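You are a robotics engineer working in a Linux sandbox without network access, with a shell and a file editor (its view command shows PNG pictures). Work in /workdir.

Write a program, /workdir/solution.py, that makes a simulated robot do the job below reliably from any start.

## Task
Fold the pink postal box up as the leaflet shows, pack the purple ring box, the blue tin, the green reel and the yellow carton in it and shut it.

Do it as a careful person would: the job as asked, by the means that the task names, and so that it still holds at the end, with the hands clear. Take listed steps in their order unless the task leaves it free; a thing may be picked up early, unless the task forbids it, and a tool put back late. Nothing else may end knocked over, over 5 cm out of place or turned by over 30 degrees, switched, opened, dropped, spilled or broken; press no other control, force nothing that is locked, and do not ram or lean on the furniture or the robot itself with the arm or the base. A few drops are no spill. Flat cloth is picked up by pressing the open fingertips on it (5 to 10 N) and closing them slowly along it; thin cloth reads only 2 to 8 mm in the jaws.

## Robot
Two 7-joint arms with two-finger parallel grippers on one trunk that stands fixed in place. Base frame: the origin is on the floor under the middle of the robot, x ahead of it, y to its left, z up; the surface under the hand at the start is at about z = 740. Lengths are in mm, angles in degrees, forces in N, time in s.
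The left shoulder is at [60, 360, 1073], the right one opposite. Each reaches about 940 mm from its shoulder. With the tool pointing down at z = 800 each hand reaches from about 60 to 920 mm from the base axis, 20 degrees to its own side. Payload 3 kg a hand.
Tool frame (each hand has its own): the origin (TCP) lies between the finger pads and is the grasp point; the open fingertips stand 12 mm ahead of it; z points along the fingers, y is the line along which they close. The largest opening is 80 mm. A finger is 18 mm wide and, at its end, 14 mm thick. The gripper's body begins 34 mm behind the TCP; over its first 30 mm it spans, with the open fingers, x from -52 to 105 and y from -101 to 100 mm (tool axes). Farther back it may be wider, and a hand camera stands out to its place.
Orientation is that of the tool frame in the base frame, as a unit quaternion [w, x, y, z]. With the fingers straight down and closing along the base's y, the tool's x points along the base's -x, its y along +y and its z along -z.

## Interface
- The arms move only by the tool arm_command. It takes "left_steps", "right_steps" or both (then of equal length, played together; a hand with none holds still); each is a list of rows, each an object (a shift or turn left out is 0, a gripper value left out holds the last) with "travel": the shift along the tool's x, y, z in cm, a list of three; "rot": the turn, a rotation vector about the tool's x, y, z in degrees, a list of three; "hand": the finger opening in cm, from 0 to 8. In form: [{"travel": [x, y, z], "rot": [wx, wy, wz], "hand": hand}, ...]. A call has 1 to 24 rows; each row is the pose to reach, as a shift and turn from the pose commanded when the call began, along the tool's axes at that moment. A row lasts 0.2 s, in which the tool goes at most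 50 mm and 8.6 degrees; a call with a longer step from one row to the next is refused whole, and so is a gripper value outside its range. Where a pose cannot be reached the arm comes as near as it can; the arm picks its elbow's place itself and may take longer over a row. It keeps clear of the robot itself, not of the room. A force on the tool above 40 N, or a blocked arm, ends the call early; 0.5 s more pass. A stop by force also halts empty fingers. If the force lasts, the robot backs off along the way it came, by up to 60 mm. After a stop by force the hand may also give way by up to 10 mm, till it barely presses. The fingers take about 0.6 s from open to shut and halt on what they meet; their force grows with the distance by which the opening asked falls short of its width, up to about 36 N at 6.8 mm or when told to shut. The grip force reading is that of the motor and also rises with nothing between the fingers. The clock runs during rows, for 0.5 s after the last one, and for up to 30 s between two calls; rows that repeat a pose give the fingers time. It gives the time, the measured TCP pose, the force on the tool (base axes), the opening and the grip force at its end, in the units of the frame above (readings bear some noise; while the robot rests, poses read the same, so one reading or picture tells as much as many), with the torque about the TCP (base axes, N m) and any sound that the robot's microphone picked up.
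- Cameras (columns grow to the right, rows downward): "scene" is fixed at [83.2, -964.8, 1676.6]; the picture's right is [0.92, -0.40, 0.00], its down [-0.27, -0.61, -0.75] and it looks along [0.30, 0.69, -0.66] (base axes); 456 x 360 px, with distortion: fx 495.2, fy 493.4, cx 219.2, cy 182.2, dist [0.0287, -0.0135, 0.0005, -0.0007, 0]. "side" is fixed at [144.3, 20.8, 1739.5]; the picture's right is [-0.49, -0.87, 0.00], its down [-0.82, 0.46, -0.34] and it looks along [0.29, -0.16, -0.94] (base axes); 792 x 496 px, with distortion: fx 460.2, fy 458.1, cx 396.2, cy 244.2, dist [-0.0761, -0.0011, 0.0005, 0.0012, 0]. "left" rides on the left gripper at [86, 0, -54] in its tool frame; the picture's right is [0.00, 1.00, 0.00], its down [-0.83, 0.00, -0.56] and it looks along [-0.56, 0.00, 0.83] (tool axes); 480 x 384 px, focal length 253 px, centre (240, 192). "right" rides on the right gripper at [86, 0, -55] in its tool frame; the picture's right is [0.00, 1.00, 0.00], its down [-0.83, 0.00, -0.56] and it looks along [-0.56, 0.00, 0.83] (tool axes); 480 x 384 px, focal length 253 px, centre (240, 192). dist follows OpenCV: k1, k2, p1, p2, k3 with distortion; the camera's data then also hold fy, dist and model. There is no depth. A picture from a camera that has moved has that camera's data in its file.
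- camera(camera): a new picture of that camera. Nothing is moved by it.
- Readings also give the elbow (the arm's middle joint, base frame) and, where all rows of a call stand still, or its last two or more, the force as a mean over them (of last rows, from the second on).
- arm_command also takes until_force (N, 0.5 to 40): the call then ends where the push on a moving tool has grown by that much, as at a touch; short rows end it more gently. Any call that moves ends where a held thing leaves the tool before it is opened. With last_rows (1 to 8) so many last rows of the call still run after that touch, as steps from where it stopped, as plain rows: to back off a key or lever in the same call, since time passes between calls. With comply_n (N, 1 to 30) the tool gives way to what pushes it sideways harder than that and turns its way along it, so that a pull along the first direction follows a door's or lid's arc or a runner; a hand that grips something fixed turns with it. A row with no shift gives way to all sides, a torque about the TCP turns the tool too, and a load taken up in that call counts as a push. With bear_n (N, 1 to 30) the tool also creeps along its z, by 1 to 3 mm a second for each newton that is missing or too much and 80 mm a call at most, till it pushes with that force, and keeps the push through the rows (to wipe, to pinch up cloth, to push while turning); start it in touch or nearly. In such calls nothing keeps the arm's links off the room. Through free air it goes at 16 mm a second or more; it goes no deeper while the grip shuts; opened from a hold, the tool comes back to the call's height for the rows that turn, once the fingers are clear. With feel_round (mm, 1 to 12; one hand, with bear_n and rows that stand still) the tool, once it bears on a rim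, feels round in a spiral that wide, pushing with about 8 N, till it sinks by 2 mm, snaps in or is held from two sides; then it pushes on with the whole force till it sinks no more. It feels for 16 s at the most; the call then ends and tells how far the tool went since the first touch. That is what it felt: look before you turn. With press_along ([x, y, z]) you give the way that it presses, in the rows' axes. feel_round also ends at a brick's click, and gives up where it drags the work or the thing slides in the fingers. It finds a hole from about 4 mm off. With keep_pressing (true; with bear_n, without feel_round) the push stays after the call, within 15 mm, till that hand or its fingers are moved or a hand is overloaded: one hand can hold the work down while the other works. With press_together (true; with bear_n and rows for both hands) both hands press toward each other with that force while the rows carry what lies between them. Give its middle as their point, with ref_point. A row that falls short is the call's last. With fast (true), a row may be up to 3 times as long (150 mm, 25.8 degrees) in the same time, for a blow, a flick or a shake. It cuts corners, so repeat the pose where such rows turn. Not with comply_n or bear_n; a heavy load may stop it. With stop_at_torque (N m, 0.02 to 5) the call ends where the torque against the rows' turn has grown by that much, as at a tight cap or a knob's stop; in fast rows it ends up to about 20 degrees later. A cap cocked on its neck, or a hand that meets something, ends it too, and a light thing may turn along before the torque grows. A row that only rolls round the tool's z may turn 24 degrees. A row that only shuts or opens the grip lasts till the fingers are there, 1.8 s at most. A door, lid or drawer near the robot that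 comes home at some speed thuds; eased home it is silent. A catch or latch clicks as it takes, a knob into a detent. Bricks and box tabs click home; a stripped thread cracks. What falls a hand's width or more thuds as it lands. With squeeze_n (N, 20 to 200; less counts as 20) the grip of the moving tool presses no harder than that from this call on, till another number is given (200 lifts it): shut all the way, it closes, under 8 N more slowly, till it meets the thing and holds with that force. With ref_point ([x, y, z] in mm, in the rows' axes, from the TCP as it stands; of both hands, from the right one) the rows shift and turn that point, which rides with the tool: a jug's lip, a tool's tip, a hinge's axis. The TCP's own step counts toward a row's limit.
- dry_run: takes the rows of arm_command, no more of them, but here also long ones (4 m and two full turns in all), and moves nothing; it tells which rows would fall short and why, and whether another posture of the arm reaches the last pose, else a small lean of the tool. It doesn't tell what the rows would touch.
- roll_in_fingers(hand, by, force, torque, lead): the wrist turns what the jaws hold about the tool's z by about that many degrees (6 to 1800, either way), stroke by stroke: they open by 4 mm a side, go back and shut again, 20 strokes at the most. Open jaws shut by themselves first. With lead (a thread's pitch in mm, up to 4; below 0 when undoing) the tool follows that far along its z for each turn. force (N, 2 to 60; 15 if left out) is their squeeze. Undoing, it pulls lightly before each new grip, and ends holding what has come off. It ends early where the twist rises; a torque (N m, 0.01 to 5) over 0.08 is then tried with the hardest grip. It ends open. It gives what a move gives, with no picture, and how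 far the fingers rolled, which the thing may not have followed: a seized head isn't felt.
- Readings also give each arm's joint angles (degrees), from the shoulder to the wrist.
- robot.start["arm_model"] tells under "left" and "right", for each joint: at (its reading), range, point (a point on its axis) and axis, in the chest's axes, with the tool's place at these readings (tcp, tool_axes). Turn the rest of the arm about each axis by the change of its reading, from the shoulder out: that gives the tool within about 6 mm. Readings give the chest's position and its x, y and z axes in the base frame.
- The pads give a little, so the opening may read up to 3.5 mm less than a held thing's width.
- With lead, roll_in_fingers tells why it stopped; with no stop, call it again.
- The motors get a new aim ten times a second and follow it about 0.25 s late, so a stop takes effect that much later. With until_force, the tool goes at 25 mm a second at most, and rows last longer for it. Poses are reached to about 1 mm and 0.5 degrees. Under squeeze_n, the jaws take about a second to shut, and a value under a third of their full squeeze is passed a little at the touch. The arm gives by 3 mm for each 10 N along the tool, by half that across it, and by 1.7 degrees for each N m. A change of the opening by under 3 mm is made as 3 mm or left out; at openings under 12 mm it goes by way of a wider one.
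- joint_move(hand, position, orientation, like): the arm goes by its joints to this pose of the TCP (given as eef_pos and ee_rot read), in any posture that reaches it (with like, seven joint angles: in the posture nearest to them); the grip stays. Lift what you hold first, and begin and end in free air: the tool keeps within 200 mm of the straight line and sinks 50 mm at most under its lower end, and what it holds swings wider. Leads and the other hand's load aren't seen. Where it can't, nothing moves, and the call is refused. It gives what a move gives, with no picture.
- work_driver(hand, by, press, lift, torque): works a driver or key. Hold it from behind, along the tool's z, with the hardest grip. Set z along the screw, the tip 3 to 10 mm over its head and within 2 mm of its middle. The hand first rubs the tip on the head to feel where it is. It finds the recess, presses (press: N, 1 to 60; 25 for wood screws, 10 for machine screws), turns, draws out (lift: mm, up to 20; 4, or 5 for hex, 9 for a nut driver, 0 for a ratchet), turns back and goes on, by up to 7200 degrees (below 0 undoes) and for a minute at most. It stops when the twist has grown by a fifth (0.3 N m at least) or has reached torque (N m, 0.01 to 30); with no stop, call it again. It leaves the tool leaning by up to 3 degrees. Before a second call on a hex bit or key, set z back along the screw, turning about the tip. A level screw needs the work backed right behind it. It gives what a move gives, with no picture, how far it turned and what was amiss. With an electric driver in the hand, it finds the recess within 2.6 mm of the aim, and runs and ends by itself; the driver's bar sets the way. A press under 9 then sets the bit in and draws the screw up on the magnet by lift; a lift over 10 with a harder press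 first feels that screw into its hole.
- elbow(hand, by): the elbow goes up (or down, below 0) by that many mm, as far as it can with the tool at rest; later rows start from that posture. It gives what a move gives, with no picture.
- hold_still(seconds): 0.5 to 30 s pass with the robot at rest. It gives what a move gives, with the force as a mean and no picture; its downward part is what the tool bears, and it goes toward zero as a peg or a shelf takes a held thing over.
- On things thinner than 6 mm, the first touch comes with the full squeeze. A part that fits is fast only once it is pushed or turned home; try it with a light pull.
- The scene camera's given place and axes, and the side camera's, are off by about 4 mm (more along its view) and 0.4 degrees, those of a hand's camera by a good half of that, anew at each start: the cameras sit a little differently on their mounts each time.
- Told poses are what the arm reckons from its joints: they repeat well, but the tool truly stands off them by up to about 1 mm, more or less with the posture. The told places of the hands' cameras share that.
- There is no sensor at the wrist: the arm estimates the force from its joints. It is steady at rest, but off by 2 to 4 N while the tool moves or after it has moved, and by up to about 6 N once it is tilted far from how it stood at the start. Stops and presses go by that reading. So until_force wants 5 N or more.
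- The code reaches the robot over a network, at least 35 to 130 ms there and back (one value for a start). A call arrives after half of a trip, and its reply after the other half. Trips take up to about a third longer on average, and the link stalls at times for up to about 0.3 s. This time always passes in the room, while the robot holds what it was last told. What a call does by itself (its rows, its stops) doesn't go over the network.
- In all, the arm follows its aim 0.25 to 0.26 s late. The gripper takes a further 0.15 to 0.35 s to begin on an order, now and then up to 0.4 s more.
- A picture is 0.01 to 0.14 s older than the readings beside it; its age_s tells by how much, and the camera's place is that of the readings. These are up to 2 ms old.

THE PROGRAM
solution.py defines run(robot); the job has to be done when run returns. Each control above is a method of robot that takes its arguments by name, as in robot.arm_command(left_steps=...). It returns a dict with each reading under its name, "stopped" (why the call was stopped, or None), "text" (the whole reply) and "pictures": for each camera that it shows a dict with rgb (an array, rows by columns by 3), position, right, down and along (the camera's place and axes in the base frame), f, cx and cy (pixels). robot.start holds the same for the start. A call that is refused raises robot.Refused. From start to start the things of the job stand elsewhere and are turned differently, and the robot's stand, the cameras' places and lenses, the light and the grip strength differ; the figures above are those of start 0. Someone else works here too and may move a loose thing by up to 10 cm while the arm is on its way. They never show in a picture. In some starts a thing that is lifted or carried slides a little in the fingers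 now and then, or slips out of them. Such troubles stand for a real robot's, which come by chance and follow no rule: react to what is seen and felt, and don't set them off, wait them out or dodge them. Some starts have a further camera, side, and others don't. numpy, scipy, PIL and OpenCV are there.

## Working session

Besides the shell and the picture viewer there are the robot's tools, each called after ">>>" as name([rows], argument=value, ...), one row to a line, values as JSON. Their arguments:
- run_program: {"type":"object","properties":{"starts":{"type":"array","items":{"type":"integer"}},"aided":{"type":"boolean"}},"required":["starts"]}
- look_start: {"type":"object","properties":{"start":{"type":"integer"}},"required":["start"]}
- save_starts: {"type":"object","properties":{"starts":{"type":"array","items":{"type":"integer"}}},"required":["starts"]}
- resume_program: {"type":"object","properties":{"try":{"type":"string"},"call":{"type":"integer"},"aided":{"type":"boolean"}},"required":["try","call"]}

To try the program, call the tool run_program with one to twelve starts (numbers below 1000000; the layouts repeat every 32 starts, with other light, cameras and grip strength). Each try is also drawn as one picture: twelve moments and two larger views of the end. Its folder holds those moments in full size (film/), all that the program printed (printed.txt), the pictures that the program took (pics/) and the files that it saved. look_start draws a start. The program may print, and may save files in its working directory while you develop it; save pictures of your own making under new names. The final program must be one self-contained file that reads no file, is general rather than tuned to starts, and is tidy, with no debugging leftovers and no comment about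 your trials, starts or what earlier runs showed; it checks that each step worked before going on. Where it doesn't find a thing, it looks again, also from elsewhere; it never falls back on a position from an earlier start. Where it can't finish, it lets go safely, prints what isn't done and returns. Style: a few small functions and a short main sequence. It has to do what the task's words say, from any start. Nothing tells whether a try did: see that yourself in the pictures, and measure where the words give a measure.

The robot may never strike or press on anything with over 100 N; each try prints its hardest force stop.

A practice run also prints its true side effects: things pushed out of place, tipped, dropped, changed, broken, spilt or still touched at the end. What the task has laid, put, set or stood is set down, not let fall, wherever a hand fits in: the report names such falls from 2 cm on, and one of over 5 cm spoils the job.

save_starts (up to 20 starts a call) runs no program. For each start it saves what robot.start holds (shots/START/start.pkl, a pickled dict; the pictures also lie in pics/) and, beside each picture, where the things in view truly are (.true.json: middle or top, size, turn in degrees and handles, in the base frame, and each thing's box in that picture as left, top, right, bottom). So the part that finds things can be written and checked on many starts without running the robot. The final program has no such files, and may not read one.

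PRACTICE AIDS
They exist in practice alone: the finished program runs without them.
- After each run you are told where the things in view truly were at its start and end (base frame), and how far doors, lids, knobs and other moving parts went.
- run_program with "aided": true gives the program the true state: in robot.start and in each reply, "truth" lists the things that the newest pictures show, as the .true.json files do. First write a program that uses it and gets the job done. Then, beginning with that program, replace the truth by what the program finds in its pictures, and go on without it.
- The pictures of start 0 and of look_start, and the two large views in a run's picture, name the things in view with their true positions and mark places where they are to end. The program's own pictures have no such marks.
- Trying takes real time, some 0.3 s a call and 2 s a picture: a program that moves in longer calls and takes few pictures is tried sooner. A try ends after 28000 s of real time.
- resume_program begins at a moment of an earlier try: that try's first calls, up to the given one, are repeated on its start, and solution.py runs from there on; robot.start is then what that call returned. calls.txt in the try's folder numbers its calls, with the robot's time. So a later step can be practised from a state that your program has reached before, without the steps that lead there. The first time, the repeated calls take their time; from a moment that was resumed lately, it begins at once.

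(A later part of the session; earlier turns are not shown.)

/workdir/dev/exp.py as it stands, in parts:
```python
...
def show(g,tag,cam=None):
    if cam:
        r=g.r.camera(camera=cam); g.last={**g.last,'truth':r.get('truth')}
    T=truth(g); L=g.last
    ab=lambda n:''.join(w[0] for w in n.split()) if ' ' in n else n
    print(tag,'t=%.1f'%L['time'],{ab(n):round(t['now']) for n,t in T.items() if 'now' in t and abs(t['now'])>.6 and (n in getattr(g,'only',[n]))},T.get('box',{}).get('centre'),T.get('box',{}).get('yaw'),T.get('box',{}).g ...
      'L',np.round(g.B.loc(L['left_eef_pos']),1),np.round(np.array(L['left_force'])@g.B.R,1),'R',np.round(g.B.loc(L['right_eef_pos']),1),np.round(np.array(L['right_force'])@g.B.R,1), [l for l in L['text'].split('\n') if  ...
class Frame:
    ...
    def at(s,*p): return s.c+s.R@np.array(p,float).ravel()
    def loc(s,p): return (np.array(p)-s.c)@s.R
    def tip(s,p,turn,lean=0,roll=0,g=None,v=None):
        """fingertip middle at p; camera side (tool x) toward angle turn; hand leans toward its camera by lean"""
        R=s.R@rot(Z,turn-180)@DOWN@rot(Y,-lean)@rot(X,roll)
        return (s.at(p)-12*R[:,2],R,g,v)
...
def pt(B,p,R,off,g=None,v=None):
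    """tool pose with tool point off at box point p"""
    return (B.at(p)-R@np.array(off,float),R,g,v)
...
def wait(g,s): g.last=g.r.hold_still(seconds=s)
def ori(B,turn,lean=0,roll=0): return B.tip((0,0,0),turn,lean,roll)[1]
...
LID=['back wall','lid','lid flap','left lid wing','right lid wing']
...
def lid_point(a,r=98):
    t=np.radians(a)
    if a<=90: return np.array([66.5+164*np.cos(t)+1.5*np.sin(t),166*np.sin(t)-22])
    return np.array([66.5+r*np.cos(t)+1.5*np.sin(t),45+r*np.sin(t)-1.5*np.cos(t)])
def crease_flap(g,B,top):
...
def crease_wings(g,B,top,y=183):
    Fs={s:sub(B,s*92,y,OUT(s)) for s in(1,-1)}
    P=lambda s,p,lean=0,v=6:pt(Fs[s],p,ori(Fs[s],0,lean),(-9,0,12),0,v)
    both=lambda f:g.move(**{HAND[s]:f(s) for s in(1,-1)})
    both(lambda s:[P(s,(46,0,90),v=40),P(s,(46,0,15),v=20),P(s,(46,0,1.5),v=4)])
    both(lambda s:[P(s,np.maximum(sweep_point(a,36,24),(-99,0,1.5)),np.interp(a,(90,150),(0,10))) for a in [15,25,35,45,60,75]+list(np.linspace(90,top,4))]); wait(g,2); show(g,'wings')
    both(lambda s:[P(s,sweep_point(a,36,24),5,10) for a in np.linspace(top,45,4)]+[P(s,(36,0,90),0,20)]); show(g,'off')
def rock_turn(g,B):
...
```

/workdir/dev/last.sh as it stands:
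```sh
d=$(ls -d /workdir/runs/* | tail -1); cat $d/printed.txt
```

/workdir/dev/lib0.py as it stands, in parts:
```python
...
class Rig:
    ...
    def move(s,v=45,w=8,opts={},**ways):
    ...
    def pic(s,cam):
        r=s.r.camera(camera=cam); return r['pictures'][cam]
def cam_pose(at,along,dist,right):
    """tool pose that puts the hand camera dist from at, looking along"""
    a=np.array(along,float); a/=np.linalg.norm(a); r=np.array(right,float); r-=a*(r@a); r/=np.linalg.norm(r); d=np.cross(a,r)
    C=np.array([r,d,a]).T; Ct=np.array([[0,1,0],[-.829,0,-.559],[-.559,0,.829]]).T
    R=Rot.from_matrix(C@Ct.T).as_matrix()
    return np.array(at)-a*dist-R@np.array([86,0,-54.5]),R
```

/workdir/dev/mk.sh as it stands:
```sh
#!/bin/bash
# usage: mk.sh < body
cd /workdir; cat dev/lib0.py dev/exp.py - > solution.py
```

>>> resume_program(try="033_start22", call=158, aided=true)

```text
start 22: the program ran to its end; ended at 414 s after 45 calls; force stops 0; side effects: postal lid is still touched; picture: runs/040_start22/film.png
truly, at the start (base frame, mm): pink postal box middle [580.0, -26.0, 741.0], turned -88.0 degrees; purple ring box middle [626.0, 265.0, 755.0], turned -69.0 degrees; pink postal box inside top [581.0, -26.0, 743.0], turned -88.0 degrees; blue tin middle [763.0, 136.0, 751.0], turned -147.0 degrees; green reel middle [684.0, -227.0, 750.0], turned -128.0 degrees; yellow carton middle [505.0, -239.0, 751.0], turned 91.0 degrees; pink postal box right front ear middle [494.0, -147.0, 741.0], turned to -0.0 degrees (shut 90.0, open 0.0); pink postal box right side middle [584.0, -144.0, 741.0], turned to 0.0 degrees (shut 90.0, open 0.0); pink postal box left back ear middle [662.0, 96.0, 741.0], turned to 0.0 degrees (shut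 90.0, open 0.0); pink postal box left side middle [575.0, 92.0, 741.0], turned to 0.0 degrees (shut 90.0, open 0.0); pink postal box left lid wing middle [749.0, 89.0, 741.0], turned to 0.0 degrees (shut 90.0, open 0.0); pink postal box right back ear middle [672.0, -140.0, 741.0], turned to 0.0 degrees (shut 90.0, open 0.0); pink postal box left front ear middle [485.0, 88.0, 741.0], turned to -0.0 degrees (shut 90.0, open 0.0); pink postal box front wall middle [491.0, -29.0, 741.0], turned to -0.0 degrees (shut 90.0, open 0.0); pink postal box wall top middle [467.0, -30.0, 741.0], turned to -0.0 degrees (shut 90.0, open 0.0); pink postal box inner wall middle [442.0, -31.0, 741.0], turned to 0.0 degrees (shut 90.0, open 0.0)
truly, at the end (base frame, mm): pink postal box middle [560.0, -50.0, 741.0], turned -1.0 degrees; purple ring box middle [626.0, 265.0, 755.0], turned -69.0 degrees; pink postal box inside top [560.0, -48.0, 743.0], turned -1.0 degrees; blue tin middle [763.0, 136.0, 751.0], turned -147.0 degrees; green reel middle [684.0, -227.0, 750.0], turned -128.0 degrees; yellow carton middle [505.0, -239.0, 751.0], turned 91.0 degrees; pink postal box lid middle [560.0, -20.0, 820.0], turned to 68.7 degrees (shut 90.0, open 0.0); pink postal box lid flap middle [560.0, -86.0, 860.0], turned to 28.9 degrees (shut 90.0, open 0.0); pink postal box back wall middle [561.0, 23.0, 762.0], turned to 73.7 degrees (shut 90.0, open 0.0); pink postal box wall top middle [559.0, -113.0, 785.0], turned to 86.0 degrees (shut 90.0, open 0.0); pink postal box left back ear middle [488.0, 14.0, 763.0], turned to 90.0 degrees (shut 90.0, open 0.0); pink postal box right back ear middle [633.0, 13.0, 763.0], turned to 89.1 degrees (shut 90.0, open 0.0); pink postal box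 left lid wing middle [453.0, -22.0, 821.0], turned to 5.4 degrees (shut 90.0, open 0.0); pink postal box front wall middle [559.0, -117.0, 763.0], turned to 89.3 degrees (shut 90.0, open 0.0); pink postal box right lid wing middle [668.0, -24.0, 821.0], turned to 5.3 degrees (shut 90.0, open 0.0); pink postal box inner wall middle [559.0, -109.0, 764.0], turned to 93.0 degrees (shut 90.0, open 0.0)
truly, parts that move: pink postal box right front ear turns from 90 (shut) to 0 (open) degrees: -0 at the start, -0 to -0 on the way, -0 at the end; pink postal box right side turns from 90 (shut) to 0 (open) degrees: 0 at the start, 0 to 89 on the way, 88.8 at the end; pink postal box left back ear turns from 90 (shut) to 0 (open) degrees: 0 at the start, 0 to 108.5 on the way, 90 at the end; pink postal box left side turns from 90 (shut) to 0 (open) degrees: 0 at the start, 0 to 90.8 on the way, 88.8 at the end; pink postal box left lid wing turns from 90 (shut) to 0 (open) degrees: 0 at the start, -14.5 to 120.9 on the way, 5.4 at the end; pink postal box right back ear turns from 90 (shut) to 0 (open) degrees: 0 at the start, 0 to 108.7 on the way, 89.1 at the end; pink postal box left front ear turns from 90 (shut) to 0 (open) degrees: -0 at the start, -0 to -0 on the way, -0 at the end; pink postal box front wall turns from 90 (shut) to 0 (open) degrees: -0 at the start, -0 to 90.4 on the way, 89.3 at the end
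: 37} [512.0, -23.0, 781.0] -88.0 37 L [-91.2 184.2  34.5] [-2.8 -0.8  2. ] R [ 90.5 183.8  34.1] [ 3.  -1.   0.8] []
off t=367.5 {'llw': 67, 'rlw': 67, 'lf': 77, 'bw': 37} [512.0, -23.0, 781.0] -88.0 37 L [-136.9  183.1  102. ] [ 1.1 -1.8  0.9] R [137.  183.  101.7] [-1.4 -0.5 -1.3] []
turned t=380.9 {'llw': 67, 'bw': 36, 'lf': 77} [559.0, -24.0, 741.0] 0.0 0 L [-96.8  -2.8  91.5] [-1.1 -1.2  0. ] R [ -48.1 -251.   161.8] [-1.2  1.   0. ] []
145 t=394.0 {'lid': 44, 'lf': 77, 'bw': 91, 'rlw': 65, 'llw': 64} [560.0, -35.0, 741.0] -1.0 0 L [  0.9  14.7 107.3] [-0.5  1.3  9.4] R [ -0.1 -64.5  57.4] [-1.2 -0.1 -2.5] []
ready t=396.0 {'lid': 45, 'lf': 77, 'bw': 91, 'rlw': 60, 'llw': 60} [560.0, -35.0, 741.0] -1.0 0 L [  0.8  13.9 106.2] [-2.5  1.2 10.2] R [ -0.5 -94.2  63.3] [-1.5  1.1 -2.5] []
155 t=397.4 {'lid': 47, 'lf': 77, 'bw': 91, 'rlw': 54, 'llw': 52} [561.0, -39.0, 741.0] -1.0 0 L [  2.    7.3 103.9] [-3.9  5.9 28. ] R [  0.1 -88.7  65.4] [-1.   0.4 -1.5] []
161 t=398.8 {'lid': 59, 'lf': 82, 'bw': 91, 'llw': 30, 'rlw': 30} [561.0, -39.0, 741.0] -1.0 0 L [ 0.5  2.3 89.1] [-2.1 -0.3 14. ] R [  0.9 -79.2  64. ] [-0.6 -4.3 -5.6] []
162 t=400.0 {'lid': 58, 'lf': 91, 'bw': 91, 'llw': 31, 'rlw': 31} [561.0, -39.0, 741.0] -1.0 0 L [ 0.7  3.1 89.8] [-5.7  3.4 19.9] R [  1.4 -73.8  62.3] [ 0.3 -7.3 -7.9] []
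168 t=401.1 {'lid': 60, 'lf': 88, 'bw': 91, 'llw': 29, 'rlw': 29} [561.0, -39.0, 741.0] -1.0 0 L [ 0.8  2.3 88.2] [-10.7  11.6  34.9] R [  1.  -76.5  60.2] [  0.9  -9.5 -15.6] []
174 t=404.2 {'lid': 79, 'bw': 91, 'lf': 61, 'llw': 1} [561.0, -36.0, 741.0] -1.0 0 L [-0.3 -2.7 68.6] [ 0.9 -3.4  7.1] R [   0.3 -184.1   82.9] [-1.9  1.2 -1.4] []
180 t=405.4 {'lid': 85, 'bw': 91, 'lf': 38, 'llw': -9} [561.0, -36.0, 741.0] -1.0 0 L [ 0.  -3.6 63.5] [-3.4 -1.4 16.8] R [   0.1 -184.    83. ] [-1.9  1.4 -1.2] []
183 t=406.3 {'lid': 86, 'bw': 91, 'lf': 28, 'llw': -11} [561.0, -36.0, 741.0] -1.0 0 L [ 0.  -3.5 62.7] [-4.4 -1.7 23.5] R [   0.  -184.    83.1] [-1.9  1.5 -1.3] []
187 t=407.5 {'lid': 87, 'bw': 91, 'lf': 6, 'llw': -14} [561.0, -36.0, 741.0] -1.0 0 L [-0.1 -3.5 61. ] [-6.4 -0.5 31.5] R [  -0.1 -184.    83.2] [-1.8  1.4 -1.4] []
170 t=412.7 {'lid': 78, 'bw': 90, 'lf': 29, 'llw': 3} [560.0, -35.0, 741.0] -1.0 0 L [ 0.  -0.2 70.6] [ 0.6 -1.3  1.7] R [   0.4 -184.    82.9] [-1.9  1.6 -1.4] []
150 t=414.2 {'lid': 69, 'lf': 29, 'bw': 74, 'llw': 5, 'rlw': 5} [560.0, -50.0, 741.0] -1.0 0 L [-0.4  9.8 95.8] [-2.1 -1.8 -0.1] R [   0.4 -184.    82.8] [-2.   1.7 -1.6] []
```

```bash
cd /workdir; bash dev/last.sh | cut -c1-200 | head -14;  tail -42 runs/040_start22/calls.txt | tr '\n' ';'
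```

```text
0 t=338.9 {'llw': 14, 'rlw': 15, 'lf': 15, 'bw': 37} [514.0, -24.0, 782.0] -88.0 37 L [-110.3  182.4  102. ] [ 1.4 -2.   0.3] R [113.  183.4 102.2] [ 0.1 -0.  -3. ] []
flap t=350.6 {'llw': 14, 'rlw': 15, 'lf': 138, 'bw': 37} [513.0, -23.0, 782.0] -88.0 37 L [-58.4 160.2  15.8] [-1.5 -8.  16.3] R [ 54.7 190.3  27.8] [0.4 3.9 3. ] []
wings t=364.5 {'llw': 121, 'rlw': 120, 'lf': 77, 'bw': 37} [512.0, -23.0, 781.0] -88.0 37 L [-91.2 184.2  34.5] [-2.8 -0.8  2. ] R [ 90.5 183.8  34.1] [ 3.  -1.   0.8] []
off t=367.5 {'llw': 67, 'rlw': 67, 'lf': 77, 'bw': 37} [512.0, -23.0, 781.0] -88.0 37 L [-136.9  183.1  102. ] [ 1.1 -1.8  0.9] R [137.  183.  101.7] [-1.4 -0.5 -1.3] []
turned t=380.9 {'llw': 67, 'bw': 36, 'lf': 77} [559.0, -24.0, 741.0] 0.0 0 L [-96.8  -2.8  91.5] [-1.1 -1.2  0. ] R [ -48.1 -251.   161.8] [-1.2  1.   0. ] []
145 t=394.0 {'lid': 44, 'lf': 77, 'bw': 91, 'rlw': 65, 'llw': 64} [560.0, -35.0, 741.0] -1.0 0 L [  0.9  14.7 107.3] [-0.5  1.3  9.4] R [ -0.1 -64.5  57.4] [-1.2 -0.1 -2.5] []
ready t=396.0 {'lid': 45, 'lf': 77, 'bw': 91, 'rlw': 60, 'llw': 60} [560.0, -35.0, 741.0] -1.0 0 L [  0.8  13.9 106.2] [-2.5  1.2 10.2] R [ -0.5 -94.2  63.3] [-1.5  1.1 -2.5] []
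155 t=397.4 {'lid': 47, 'lf': 77, 'bw': 91, 'rlw': 54, 'llw': 52} [561.0, -39.0, 741.0] -1.0 0 L [  2.    7.3 103.9] [-3.9  5.9 28. ] R [  0.1 -88.7  65.4] [-1.   0.4 -1.5] []
161 t=398.8 {'lid': 59, 'lf': 82, 'bw': 91, 'llw': 30, 'rlw': 30} [561.0, -39.0, 741.0] -1.0 0 L [ 0.5  2.3 89.1] [-2.1 -0.3 14. ] R [  0.9 -79.2  64. ] [-0.6 -4.3 -5.6] []
162 t=400.0 {'lid': 58, 'lf': 91, 'bw': 91, 'llw': 31, 'rlw': 31} [561.0, -39.0, 741.0] -1.0 0 L [ 0.7  3.1 89.8] [-5.7  3.4 19.9] R [  1.4 -73.8  62.3] [ 0.3 -7.3 -7.9] []
168 t=401.1 {'lid': 60, 'lf': 88, 'bw': 91, 'llw': 29, 'rlw': 29} [561.0, -39.0, 741.0] -1.0 0 L [ 0.8  2.3 88.2] [-10.7  11.6  34.9] R [  1.  -76.5  60.2] [  0.9  -9.5 -15.6] []
174 t=404.2 {'lid': 79, 'bw': 91, 'lf': 61, 'llw': 1} [561.0, -36.0, 741.0] -1.0 0 L [-0.3 -2.7 68.6] [ 0.9 -3.4  7.1] R [   0.3 -184.1   82.9] [-1.9  1.2 -1.4] []
180 t=405.4 {'lid': 85, 'bw': 91, 'lf': 38, 'llw': -9} [561.0, -36.0, 741.0] -1.0 0 L [ 0.  -3.6 63.5] [-3.4 -1.4 16.8] R [   0.1 -184.    83. ] [-1.9  1.4 -1.2] []
183 t=406.3 {'lid': 86, 'bw': 91, 'lf': 28, 'llw': -11} [561.0, -36.0, 741.0] -1.0 0 L [ 0.  -3.5 62.7] [-4.4 -1.7 23.5] R [   0.  -184.    83.1] [-1.9  1.5 -1.3] []
162 347.9 s arm_command;163 350.6 s hold_still;164 353.4 s arm_command;165 355.0 s arm_command;166 358.0 s arm_command;167 361.9 s arm_command;168 364.5 s hold_still;169 367.5 s arm_command;170 371.8 s arm_command;171 373.6 s arm_command;172 375.4 s arm_command;173 378.5 s arm_command;174 380.9 s arm_command;175 381.1 s camera;176 384.7 s arm_command;177 387.3 s arm_command;178 392.8 s arm_command;179 394.0 s arm_command;180 394.2 s camera;181 396.0 s arm_command;182 396.1 s camera;183 397.4 s arm_command;184 397.5 s camera;185 398.8 s arm_command;186 398.9 s camera;187 400.0 s arm_command;188 400.1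 s camera;189 401.1 s arm_command;190 401.3 s camera;191 403.1 s arm_command;192 404.2 s arm_command;193 404.3 s camera;194 405.4 s arm_command;195 405.5 s camera;196 406.3 s arm_command;197 406.5 s camera;198 407.5 s arm_command;199 407.7 s camera;200 410.3 s hold_still;201 412.7 s arm_command;202 414.2 s arm_command;203 414.3 s camera;
```

```bash
cd /workdir
cat >> dev/exp.py <<'E'
def cup(B,lam,w=70,v=6,back=0,down=0):
    """rear finger on the back wall, front finger on the lid that stands lam above level"""
    Rc=np.array([68.+back,36-down]); l=np.radians(lam); n=np.array([np.sin(l),np.cos(l)])
    k=(1.5+n@(np.array([66.5,45])-[68,36]))/w; rho=lam+np.degrees(np.arcsin(k))
    return pt(B,(0,*Rc),ori(B,180,0,-rho) if ori(B,180,0,-rho)[1,2]<0 else ori(B,180,0,rho),(0,w/2,12),w,v)
def flap_point(lam,f,r):
    l=np.radians(lam); d=np.radians(180-lam+f)
    return np.array([66.5-123.5*np.cos(l)+r*np.cos(d)+1.5*np.sin(d),45+123.5*np.sin(l)+r*np.sin(d)-1.5*np.cos(d)])
def raise2(g,B,w=70):
    H=lambda z,v=None:pt(B,(0,-65,z),ori(B,270,38),(9,0,12),0,v)
    sg=1 if ori(B,180,0,20)[1,2]<0 else -1
    P=lambda yz,rho,v=12:pt(B,(0,*yz),ori(B,180,0,sg*rho),(0,-w/2-14,12),w,v)
    g.move(right=[H(80)],left=[P((0,190),0,40),P((222,190),25,40),P((222,75),25,25)])
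    g.move(right=[H(54,8),H(43,2)])
    g.move(left=[P(lid_point(a,85),r) for a,r in ((36,28),(45,28),(55,28),(65,28),(75,28),(90,30),(105,34),(120,38),(135,42))]); show(g,'135','scene')
    g.move(left=[cup(B,35,back=3),cup(B,28,back=1)]); show(g,'cup','scene')
E
dev/mk.sh <<'E'
def run(robot):
    g=Rig(robot); B=g.B=Frame((501.5,-25,740),-87.7); g.only=LID; show(g,'0','right')
    crease_flap(g,B,108); crease_wings(g,B,174); rock_turn(g,B); B=g.B; raise2(g,B)
    T=lambda yz,v=5,lean=35:pt(B,(0,*yz),ori(B,270,lean),(-9,0,12),0,v)
    g.move(right=[T((-58,64)),T((-95,70),15),T(flap_point(28,45,24)+[-8,8],15)]); show(g,'ready','scene')
    for lam,f,r in ((27,60,24),(25,80,22),(23,100,21),(21,112,20),(16,112,19),(12,108,16)):
        g.move(left=[cup(B,lam)],right=[T(flap_point(lam,f,r))]); show(g,'%d %d'%(lam,f),'scene')
    g.move(right=[T((-90,58),10),T((-170,70),20)]); show(g,'off','scene')
    for lam in (5,0,-3):
        g.move(left=[cup(B,lam)]); show(g,'%d'%lam,'scene')
    wait(g,2)
    g.move(left=[cup(B,8,back=6),cup(B,8,back=8,down=-70,v=15)]); show(g,'free','scene')
    for i in range(3): wait(g,5); show(g,'wait')
    g.move(right=[cam_pose(B.at(0,0,40),[0,.5,-1],260,[-1,0,0])],left=[B.tip((0,250,150),180)]); g.pic('right')
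E
```

```text
(no output)
```

>>> resume_program(try="033_start22", call=158, aided=true)

```text
start 22: the program ran to its end; ended at 439 s after 54 calls; force stops 0; side effects: none; picture: runs/041_start22/film.png
truly, at the start (base frame, mm): pink postal box middle [580.0, -26.0, 741.0], turned -88.0 degrees; purple ring box middle [626.0, 265.0, 755.0], turned -69.0 degrees; pink postal box inside top [581.0, -26.0, 743.0], turned -88.0 degrees; blue tin middle [763.0, 136.0, 751.0], turned -147.0 degrees; green reel middle [684.0, -227.0, 750.0], turned -128.0 degrees; yellow carton middle [505.0, -239.0, 751.0], turned 91.0 degrees; pink postal box right front ear middle [494.0, -147.0, 741.0], turned to -0.0 degrees (shut 90.0, open 0.0); pink postal box right side middle [584.0, -144.0, 741.0], turned to 0.0 degrees (shut 90.0, open 0.0); pink postal box left back ear middle [662.0, 96.0, 741.0], turned to 0.0 degrees (shut 90.0, open 0.0); pink postal box left side middle [575.0, 92.0, 741.0], turned to 0.0 degrees (shut 90.0, open 0.0); pink postal box left lid wing middle [749.0, 89.0, 741.0], turned to 0.0 degrees (shut 90.0, open 0.0); pink postal box right back ear middle [672.0, -140.0, 741.0], turned to 0.0 degrees (shut 90.0, open 0.0); pink postal box left front ear middle [485.0, 88.0, 741.0], turned to -0.0 degrees (shut 90.0, open 0.0); pink postal box front wall middle [491.0, -29.0, 741.0], turned to -0.0 degrees (shut 90.0, open 0.0); pink postal box wall top middle [467.0, -30.0, 741.0], turned to -0.0 degrees (shut 90.0, open 0.0); pink postal box inner wall middle [442.0, -31.0, 741.0], turned to 0.0 degrees (shut 90.0, open 0.0)
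truly, at the end (base frame, mm): pink postal box middle [556.0, -152.0, 753.0], turned -1.0 degrees; purple ring box middle [633.0, 289.0, 755.0], turned -84.0 degrees; pink postal box inside top [556.0, -150.0, 754.0], turned -1.0 degrees; blue tin middle [763.0, 136.0, 751.0], turned -147.0 degrees; green reel middle [684.0, -227.0, 750.0], turned -128.0 degrees; yellow carton middle [505.0, -239.0, 751.0], turned 91.0 degrees; pink postal box lid flap middle [560.0, 72.0, 824.0], turned to 46.1 degrees (shut 90.0, open 0.0); pink postal box wall top middle [555.0, -207.0, 806.0], turned to 86.4 degrees (shut 90.0, open 0.0); pink postal box inner wall middle [555.0, -207.0, 785.0], turned to 92.7 degrees (shut 90.0, open 0.0); pink postal box front wall middle [555.0, -214.0, 785.0], turned to 89.3 degrees (shut 90.0, open 0.0); pink postal box left side middle [460.0, -147.0, 774.0], turned to 90.4 degrees (shut 90.0, open 0.0); pink postal box left back ear middle [485.0, -84.0, 763.0], turned to 89.1 degrees (shut 90.0, open 0.0); pink postal box left lid wing middle [468.0, 7.0, 799.0], turned to 96.3 degrees (shut 90.0, open 0.0); pink postal box back wall middle [557.0, -66.0, 750.0], turned to 33.7 degrees (shut 90.0, open 0.0); pink postal box right side middle [653.0, -150.0, 774.0], turned to 88.9 degrees (shut 90.0, open 0.0); pink postal box right back ear middle [630.0, -86.0, 763.0], turned to 88.2 degrees (shut 90.0, open 0.0)
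truly, parts that move: pink postal box right front ear turns from 90 (shut) to 0 (open) degrees: -0 at the start, -0 to -0 on the way, -0 at the end; pink postal box right side turns from 90 (shut) to 0 (open) degrees: 0 at the start, 0 to 88.9 on the way, 88.9 at the end; pink postal box left back ear turns from 90 (shut) to 0 (open) degrees: 0 at the start, 0 to 89.1 on the way, 89.1 at the end; pink postal box left side turns from 90 (shut) to 0 (open) degrees: 0 at the start, 0 to 90.8 on the way, 90.4 at the end; pink postal box left lid wing turns from 90 (shut) to 0 (open) degrees: 0 at the start, 0 to 170 on the way, 96.3 at the end; pink postal box right back ear turns from 90 (shut) to 0 (open) degrees: 0 at the start, 0 to 88.2 on the way, 88.2 at the end; pink postal box left front ear turns from 90 (shut) to 0 (open) degrees: -0 at the start, -0 to -0 on the way, -0 at the end; pink postal box front wall turns from 90 (shut) to 0 (open) degrees: -0 at the start, -0 to 89.3 on the way, 89.3 at the end
, 'llw': 96, 'bw': 34} [556.0, -146.0, 770.0] -1.0 25 L [-0.1 47.3 65.7] [ 1.2 -1.7  0.3] R [ -28.6 -191.5  158.4] [-0.2 -0.8 -2.5] []
27 60 t=403.7 {'lf': 46, 'rlw': 96, 'llw': 96, 'bw': 34} [556.0, -146.0, 769.0] -1.0 25 L [ 0.2 46.6 66. ] [ 0.1 -1.7 -0.9] R [ -28.4 -189.2  139.8] [-0.7  1.  -1.4] []
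25 80 t=405.1 {'lf': 46, 'rlw': 96, 'llw': 96, 'bw': 34} [556.0, -147.0, 769.0] -1.0 24 L [-0.1 45.1 64.5] [-1.2 -2.6 -1.7] R [ -28.3 -188.7  129.9] [-1.3  1.3 -2.3] []
23 100 t=406.2 {'lf': 46, 'rlw': 96, 'llw': 96, 'bw': 34} [556.0, -147.0, 768.0] -1.0 24 L [ 0.3 44.1 64.2] [-1.3 -2.8 -1.7] R [ -28.3 -185.3  120.8] [-1.7  2.3 -0.2] []
21 112 t=407.4 {'lf': 46, 'rlw': 96, 'llw': 96, 'bw': 34} [556.0, -147.0, 768.0] -1.0 24 L [ 0.  43.1 63.1] [-0.4 -3.1 -0.2] R [ -27.9 -183.6  115.7] [-2.2  0.7 -1.5] []
16 112 t=408.6 {'lf': 46, 'rlw': 96, 'llw': 96, 'bw': 34} [556.0, -147.0, 768.0] -1.0 23 L [-0.2 40.7 60.9] [-1.6 -3.4  0.8] R [ -27.7 -189.   107.8] [-0.7  0.  -0.8] []
12 108 t=409.8 {'lf': 46, 'rlw': 96, 'llw': 96, 'bw': 34} [556.0, -148.0, 767.0] -1.0 23 L [ 0.3 39.2 59.7] [-1.6 -3.5  0.9] R [ -27.6 -193.   104.4] [-1.   0.5 -1.2] []
off t=412.4 {'lf': 46, 'rlw': 96, 'llw': 96, 'bw': 34} [556.0, -148.0, 767.0] -1.0 23 L [ 0.3 39.3 59.5] [-0.4 -3.7  0.8] R [ -25.7 -293.7  163.3] [-0.5  1.3 -2.5] []
5 t=413.4 {'lf': 46, 'rlw': 96, 'bw': 34, 'llw': 96} [556.0, -148.0, 766.0] -1.0 22 L [ 0.4 36.8 56.3] [-1.8 -2.9 -0.1] R [ -25.8 -293.8  163.2] [-0.7  0.7 -2. ] []
0 t=414.3 {'lf': 46, 'rlw': 96, 'bw': 34, 'llw': 96} [556.0, -148.0, 766.0] -1.0 22 L [-0.1 35.2 52.7] [ 0.2 -1.4  1.1] R [ -25.7 -293.7  163.1] [-1.   1.2 -1.1] []
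-3 t=415.5 {'lf': 46, 'bw': 34, 'rlw': 96, 'llw': 96} [556.0, -148.0, 766.0] -1.0 21 L [-0.2 34.5 51.8] [-0.9 -3.1 -0.5] R [ -25.7 -293.9  163.1] [-1.   1.4 -1.4] []
free t=420.3 {'lf': 46, 'rlw': 96, 'llw': 96, 'bw': 34} [556.0, -152.0, 753.0] -1.0 10 L [ -0.2  46.1 127.9] [-2.2 -2.9 -0.3] R [ -25.7 -294.   163.1] [-0.2  1.1 -1.8] []
wait t=426.1 {'lf': 46, 'rlw': 96, 'llw': 96, 'bw': 34} [556.0, -152.0, 753.0] -1.0 10 L [ -0.1  45.8 127.7] [-2.4 -3.4 -0.1] R [ -25.7 -294.   163.1] [-0.4  1.1 -1.9] []
wait t=431.7 {'lf': 46, 'rlw': 96, 'llw': 96, 'bw': 34} [556.0, -152.0, 753.0] -1.0 10 L [ -0.1  45.8 127.7] [-2.6 -3.3 -0.2] R [ -25.7 -294.   163.1] [-0.3  1.1 -1.8] []
wait t=437.3 {'lf': 46, 'rlw': 96, 'llw': 96, 'bw': 34} [556.0, -152.0, 753.0] -1.0 10 L [ -0.1  45.8 127.7] [-2.4 -3.2 -0.3] R [ -25.7 -294.   163.1] [-0.3  1.1 -1.8] []
```

```bash
cd /workdir; bash dev/last.sh | cut -c1-200 | head -16;  tail -50 runs/041_start22/calls.txt | sed 's/arm_command/a/' | tr '\n' ';'
```

```text
0 t=338.9 {'llw': 14, 'rlw': 15, 'lf': 15, 'bw': 37} [514.0, -24.0, 782.0] -88.0 37 L [-110.3  182.4  102. ] [ 1.4 -2.   0.3] R [113.  183.4 102.2] [ 0.1 -0.  -3. ] []
flap t=350.0 {'llw': 14, 'lf': 89, 'rlw': 15, 'bw': 37} [513.0, -23.0, 782.0] -88.0 37 L [-58.3 160.   15.8] [-1.5 -8.  16.4] R [ 56.  206.1  41.6] [2.5 3.5 8. ] []
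wings t=364.1 {'llw': 170, 'rlw': 170, 'lf': 48, 'bw': 37} [513.0, -23.0, 781.0] -88.0 37 L [-80.3 183.9  17.7] [-2.3  0.4  4.4] R [ 79.8 184.   17.6] [ 2.4 -1.3  3.8] []
off t=367.2 {'llw': 96, 'rlw': 96, 'lf': 48, 'bw': 37} [512.0, -22.0, 781.0] -88.0 37 L [-137.2  183.3  101.8] [1.3 0.5 0.4] R [136.3 182.9 102.1] [-0.7 -0.6 -2.9] []
turned t=380.9 {'llw': 96, 'bw': 36, 'lf': 48} [559.0, -23.0, 741.0] 0.0 0 L [-96.6  -2.8  91.9] [-1.4 -1.1 -0.3] R [ -47.3 -251.4  162.7] [-1.2  0.8 -0.8] []
NOTE ['left hand out of reach, approached as far as the arm can: row 2 (row 2: the arm would meet the other arm; short by 7.0 mm and 4.0 degrees)']
135 t=397.8 {'lf': 46, 'rlw': 96, 'llw': 96, 'bw': 34} [556.0, -144.0, 766.0] -1.0 22 L [-0.1 52.2 82.3] [-1.  -4.  -0.6] R [ -27.6 -191.1  101.7] [-1.7  1.4 -2.7] []
cup t=399.5 {'lf': 46, 'rlw': 96, 'llw': 96, 'bw': 34} [556.0, -146.0, 770.0] -1.0 25 L [-0.3 46.6 66.3] [ 0.7 -4.2  0. ] R [ -27.8 -191.8  101.4] [-1.3  0.1 -2.6] []
ready t=402.1 {'lf': 46, 'rlw': 96, 'llw': 96, 'bw': 34} [556.0, -146.0, 770.0] -1.0 25 L [-0.1 47.3 65.7] [ 1.2 -1.7  0.3] R [ -28.6 -191.5  158.4] [-0.2 -0.8 -2.5] []
27 60 t=403.7 {'lf': 46, 'rlw': 96, 'llw': 96, 'bw': 34} [556.0, -146.0, 769.0] -1.0 25 L [ 0.2 46.6 66. ] [ 0.1 -1.7 -0.9] R [ -28.4 -189.2  139.8] [-0.7  1.  -1.4] []
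25 80 t=405.1 {'lf': 46, 'rlw': 96, 'llw': 96, 'bw': 34} [556.0, -147.0, 769.0] -1.0 24 L [-0.1 45.1 64.5] [-1.2 -2.6 -1.7] R [ -28.3 -188.7  129.9] [-1.3  1.3 -2.3] []
23 100 t=406.2 {'lf': 46, 'rlw': 96, 'llw': 96, 'bw': 34} [556.0, -147.0, 768.0] -1.0 24 L [ 0.3 44.1 64.2] [-1.3 -2.8 -1.7] R [ -28.3 -185.3  120.8] [-1.7  2.3 -0.2] []
21 112 t=407.4 {'lf': 46, 'rlw': 96, 'llw': 96, 'bw': 34} [556.0, -147.0, 768.0] -1.0 24 L [ 0.  43.1 63.1] [-0.4 -3.1 -0.2] R [ -27.9 -183.6  115.7] [-2.2  0.7 -1.5] []
16 112 t=408.6 {'lf': 46, 'rlw': 96, 'llw': 96, 'bw': 34} [556.0, -147.0, 768.0] -1.0 23 L [-0.2 40.7 60.9] [-1.6 -3.4  0.8] R [ -27.7 -189.   107.8] [-0.7  0.  -0.8] []
12 108 t=409.8 {'lf': 46, 'rlw': 96, 'llw': 96, 'bw': 34} [556.0, -148.0, 767.0] -1.0 23 L [ 0.3 39.2 59.7] [-1.6 -3.5  0.9] R [ -27.6 -193.   104.4] [-1.   0.5 -1.2] []
off t=412.4 {'lf': 46, 'rlw': 96, 'llw': 96, 'bw': 34} [556.0, -148.0, 767.0] -1.0 23 L [ 0.3 39.3 59.5] [-0.4 -3.7  0.8] R [ -25.7 -293.7  163.3] [-0.5  1.3 -2.5] []
163 350.0 s hold_still;164 352.6 s a;165 354.2 s a;166 357.0 s a;167 361.5 s a;168 364.1 s hold_still;169 367.2 s a;170 371.4 s a;171 373.2 s a;172 375.1 s a;173 378.2 s a;174 380.9 s a;175 381.0 s camera;176 384.3 s a;177 386.9 s a;178 392.4 s a;179 397.8 s a;180 397.9 s camera;181 399.5 s a;182 399.6 s camera;183 402.1 s a;184 402.2 s camera;185 403.7 s a;186 403.8 s camera;187 405.1 s a;188 405.2 s camera;189 406.2 s a;190 406.4 s camera;191 407.4 s a;192 407.6 s camera;193 408.6 s a;194 408.7 s camera;195 409.8 s a;196 409.9 s camera;197 412.4 s a;198 412.5 s camera;199 413.4 s a;200 413.5 s camera;201 414.3 s a;202 414.5 s camera;203 415.5 s a;204 415.6 s camera;205 418.2 s hold_still;206 420.3 s a;207 420.4 s camera;208 426.1 s hold_still;209 431.7 s hold_still;210 437.3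 s hold_still;211 439.2 s a;212 439.3 s camera;
```

View /workdir/runs/041_start22/film.png

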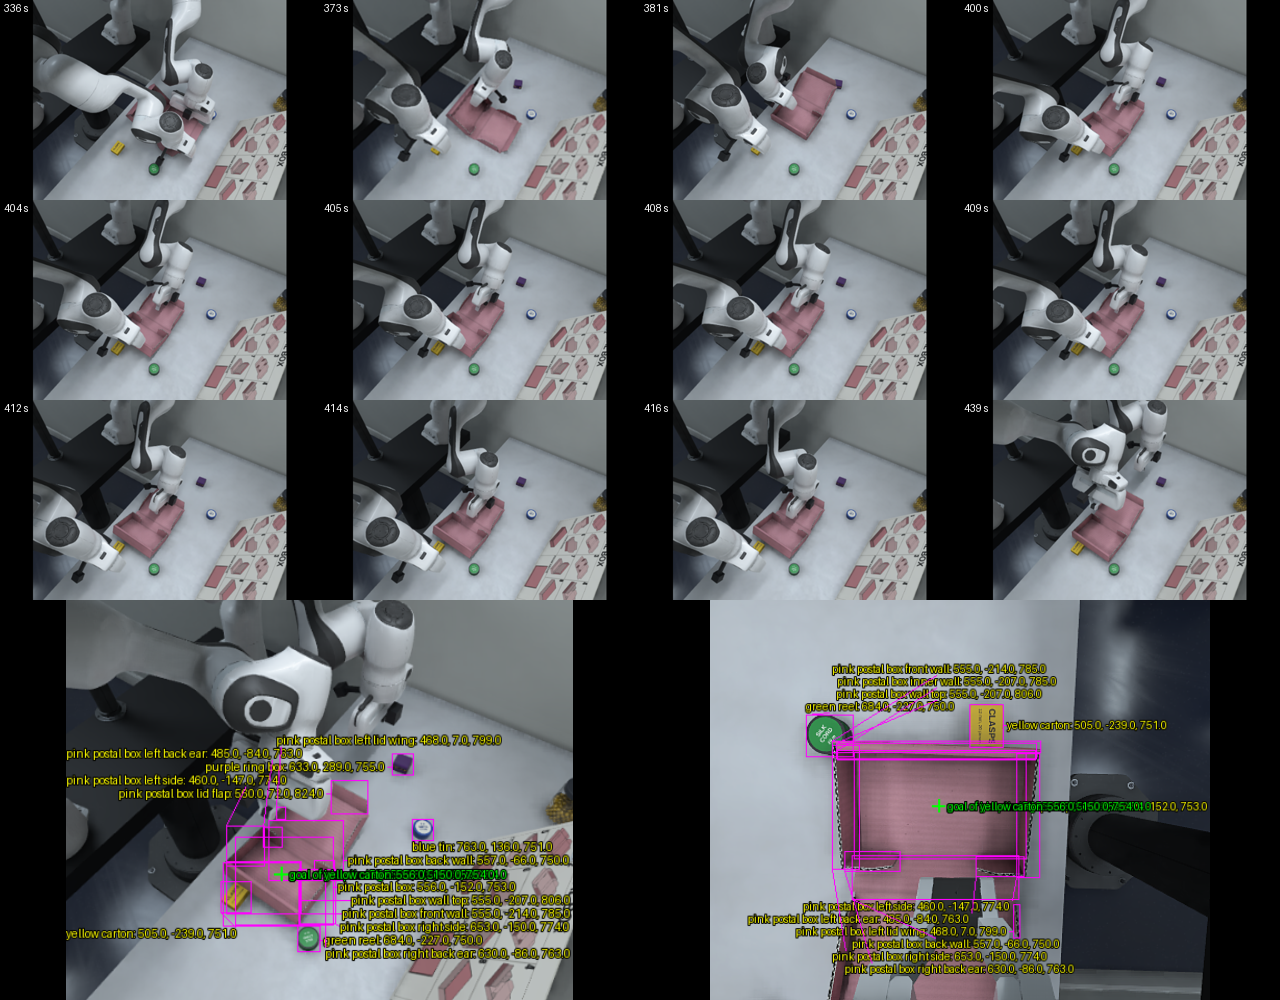

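```bash
cd /workdir; python - <<'E'
exec(open('dev/lib0.py').read()); exec(open('dev/exp.py').read())
B=Frame((560,-23,740),0)
for r in (20,-20): print(r, np.round(ori(B,180,0,r),2).tolist())
print(np.round(cup(B,30)[1],2), B.loc(cup(B,30)[0]))
E
```

```text
20 [[-1.0, 0.0, 0.0], [0.0, 0.94, -0.34], [0.0, -0.34, -0.94]]
-20 [[-1.0, 0.0, 0.0], [0.0, 0.94, 0.34], [0.0, 0.34, -0.94]]
[[-1.   0.   0. ]
 [ 0.   0.8 -0.6]
 [ 0.  -0.6 -0.8]] [ 0.         47.27543747 66.65114204]
```

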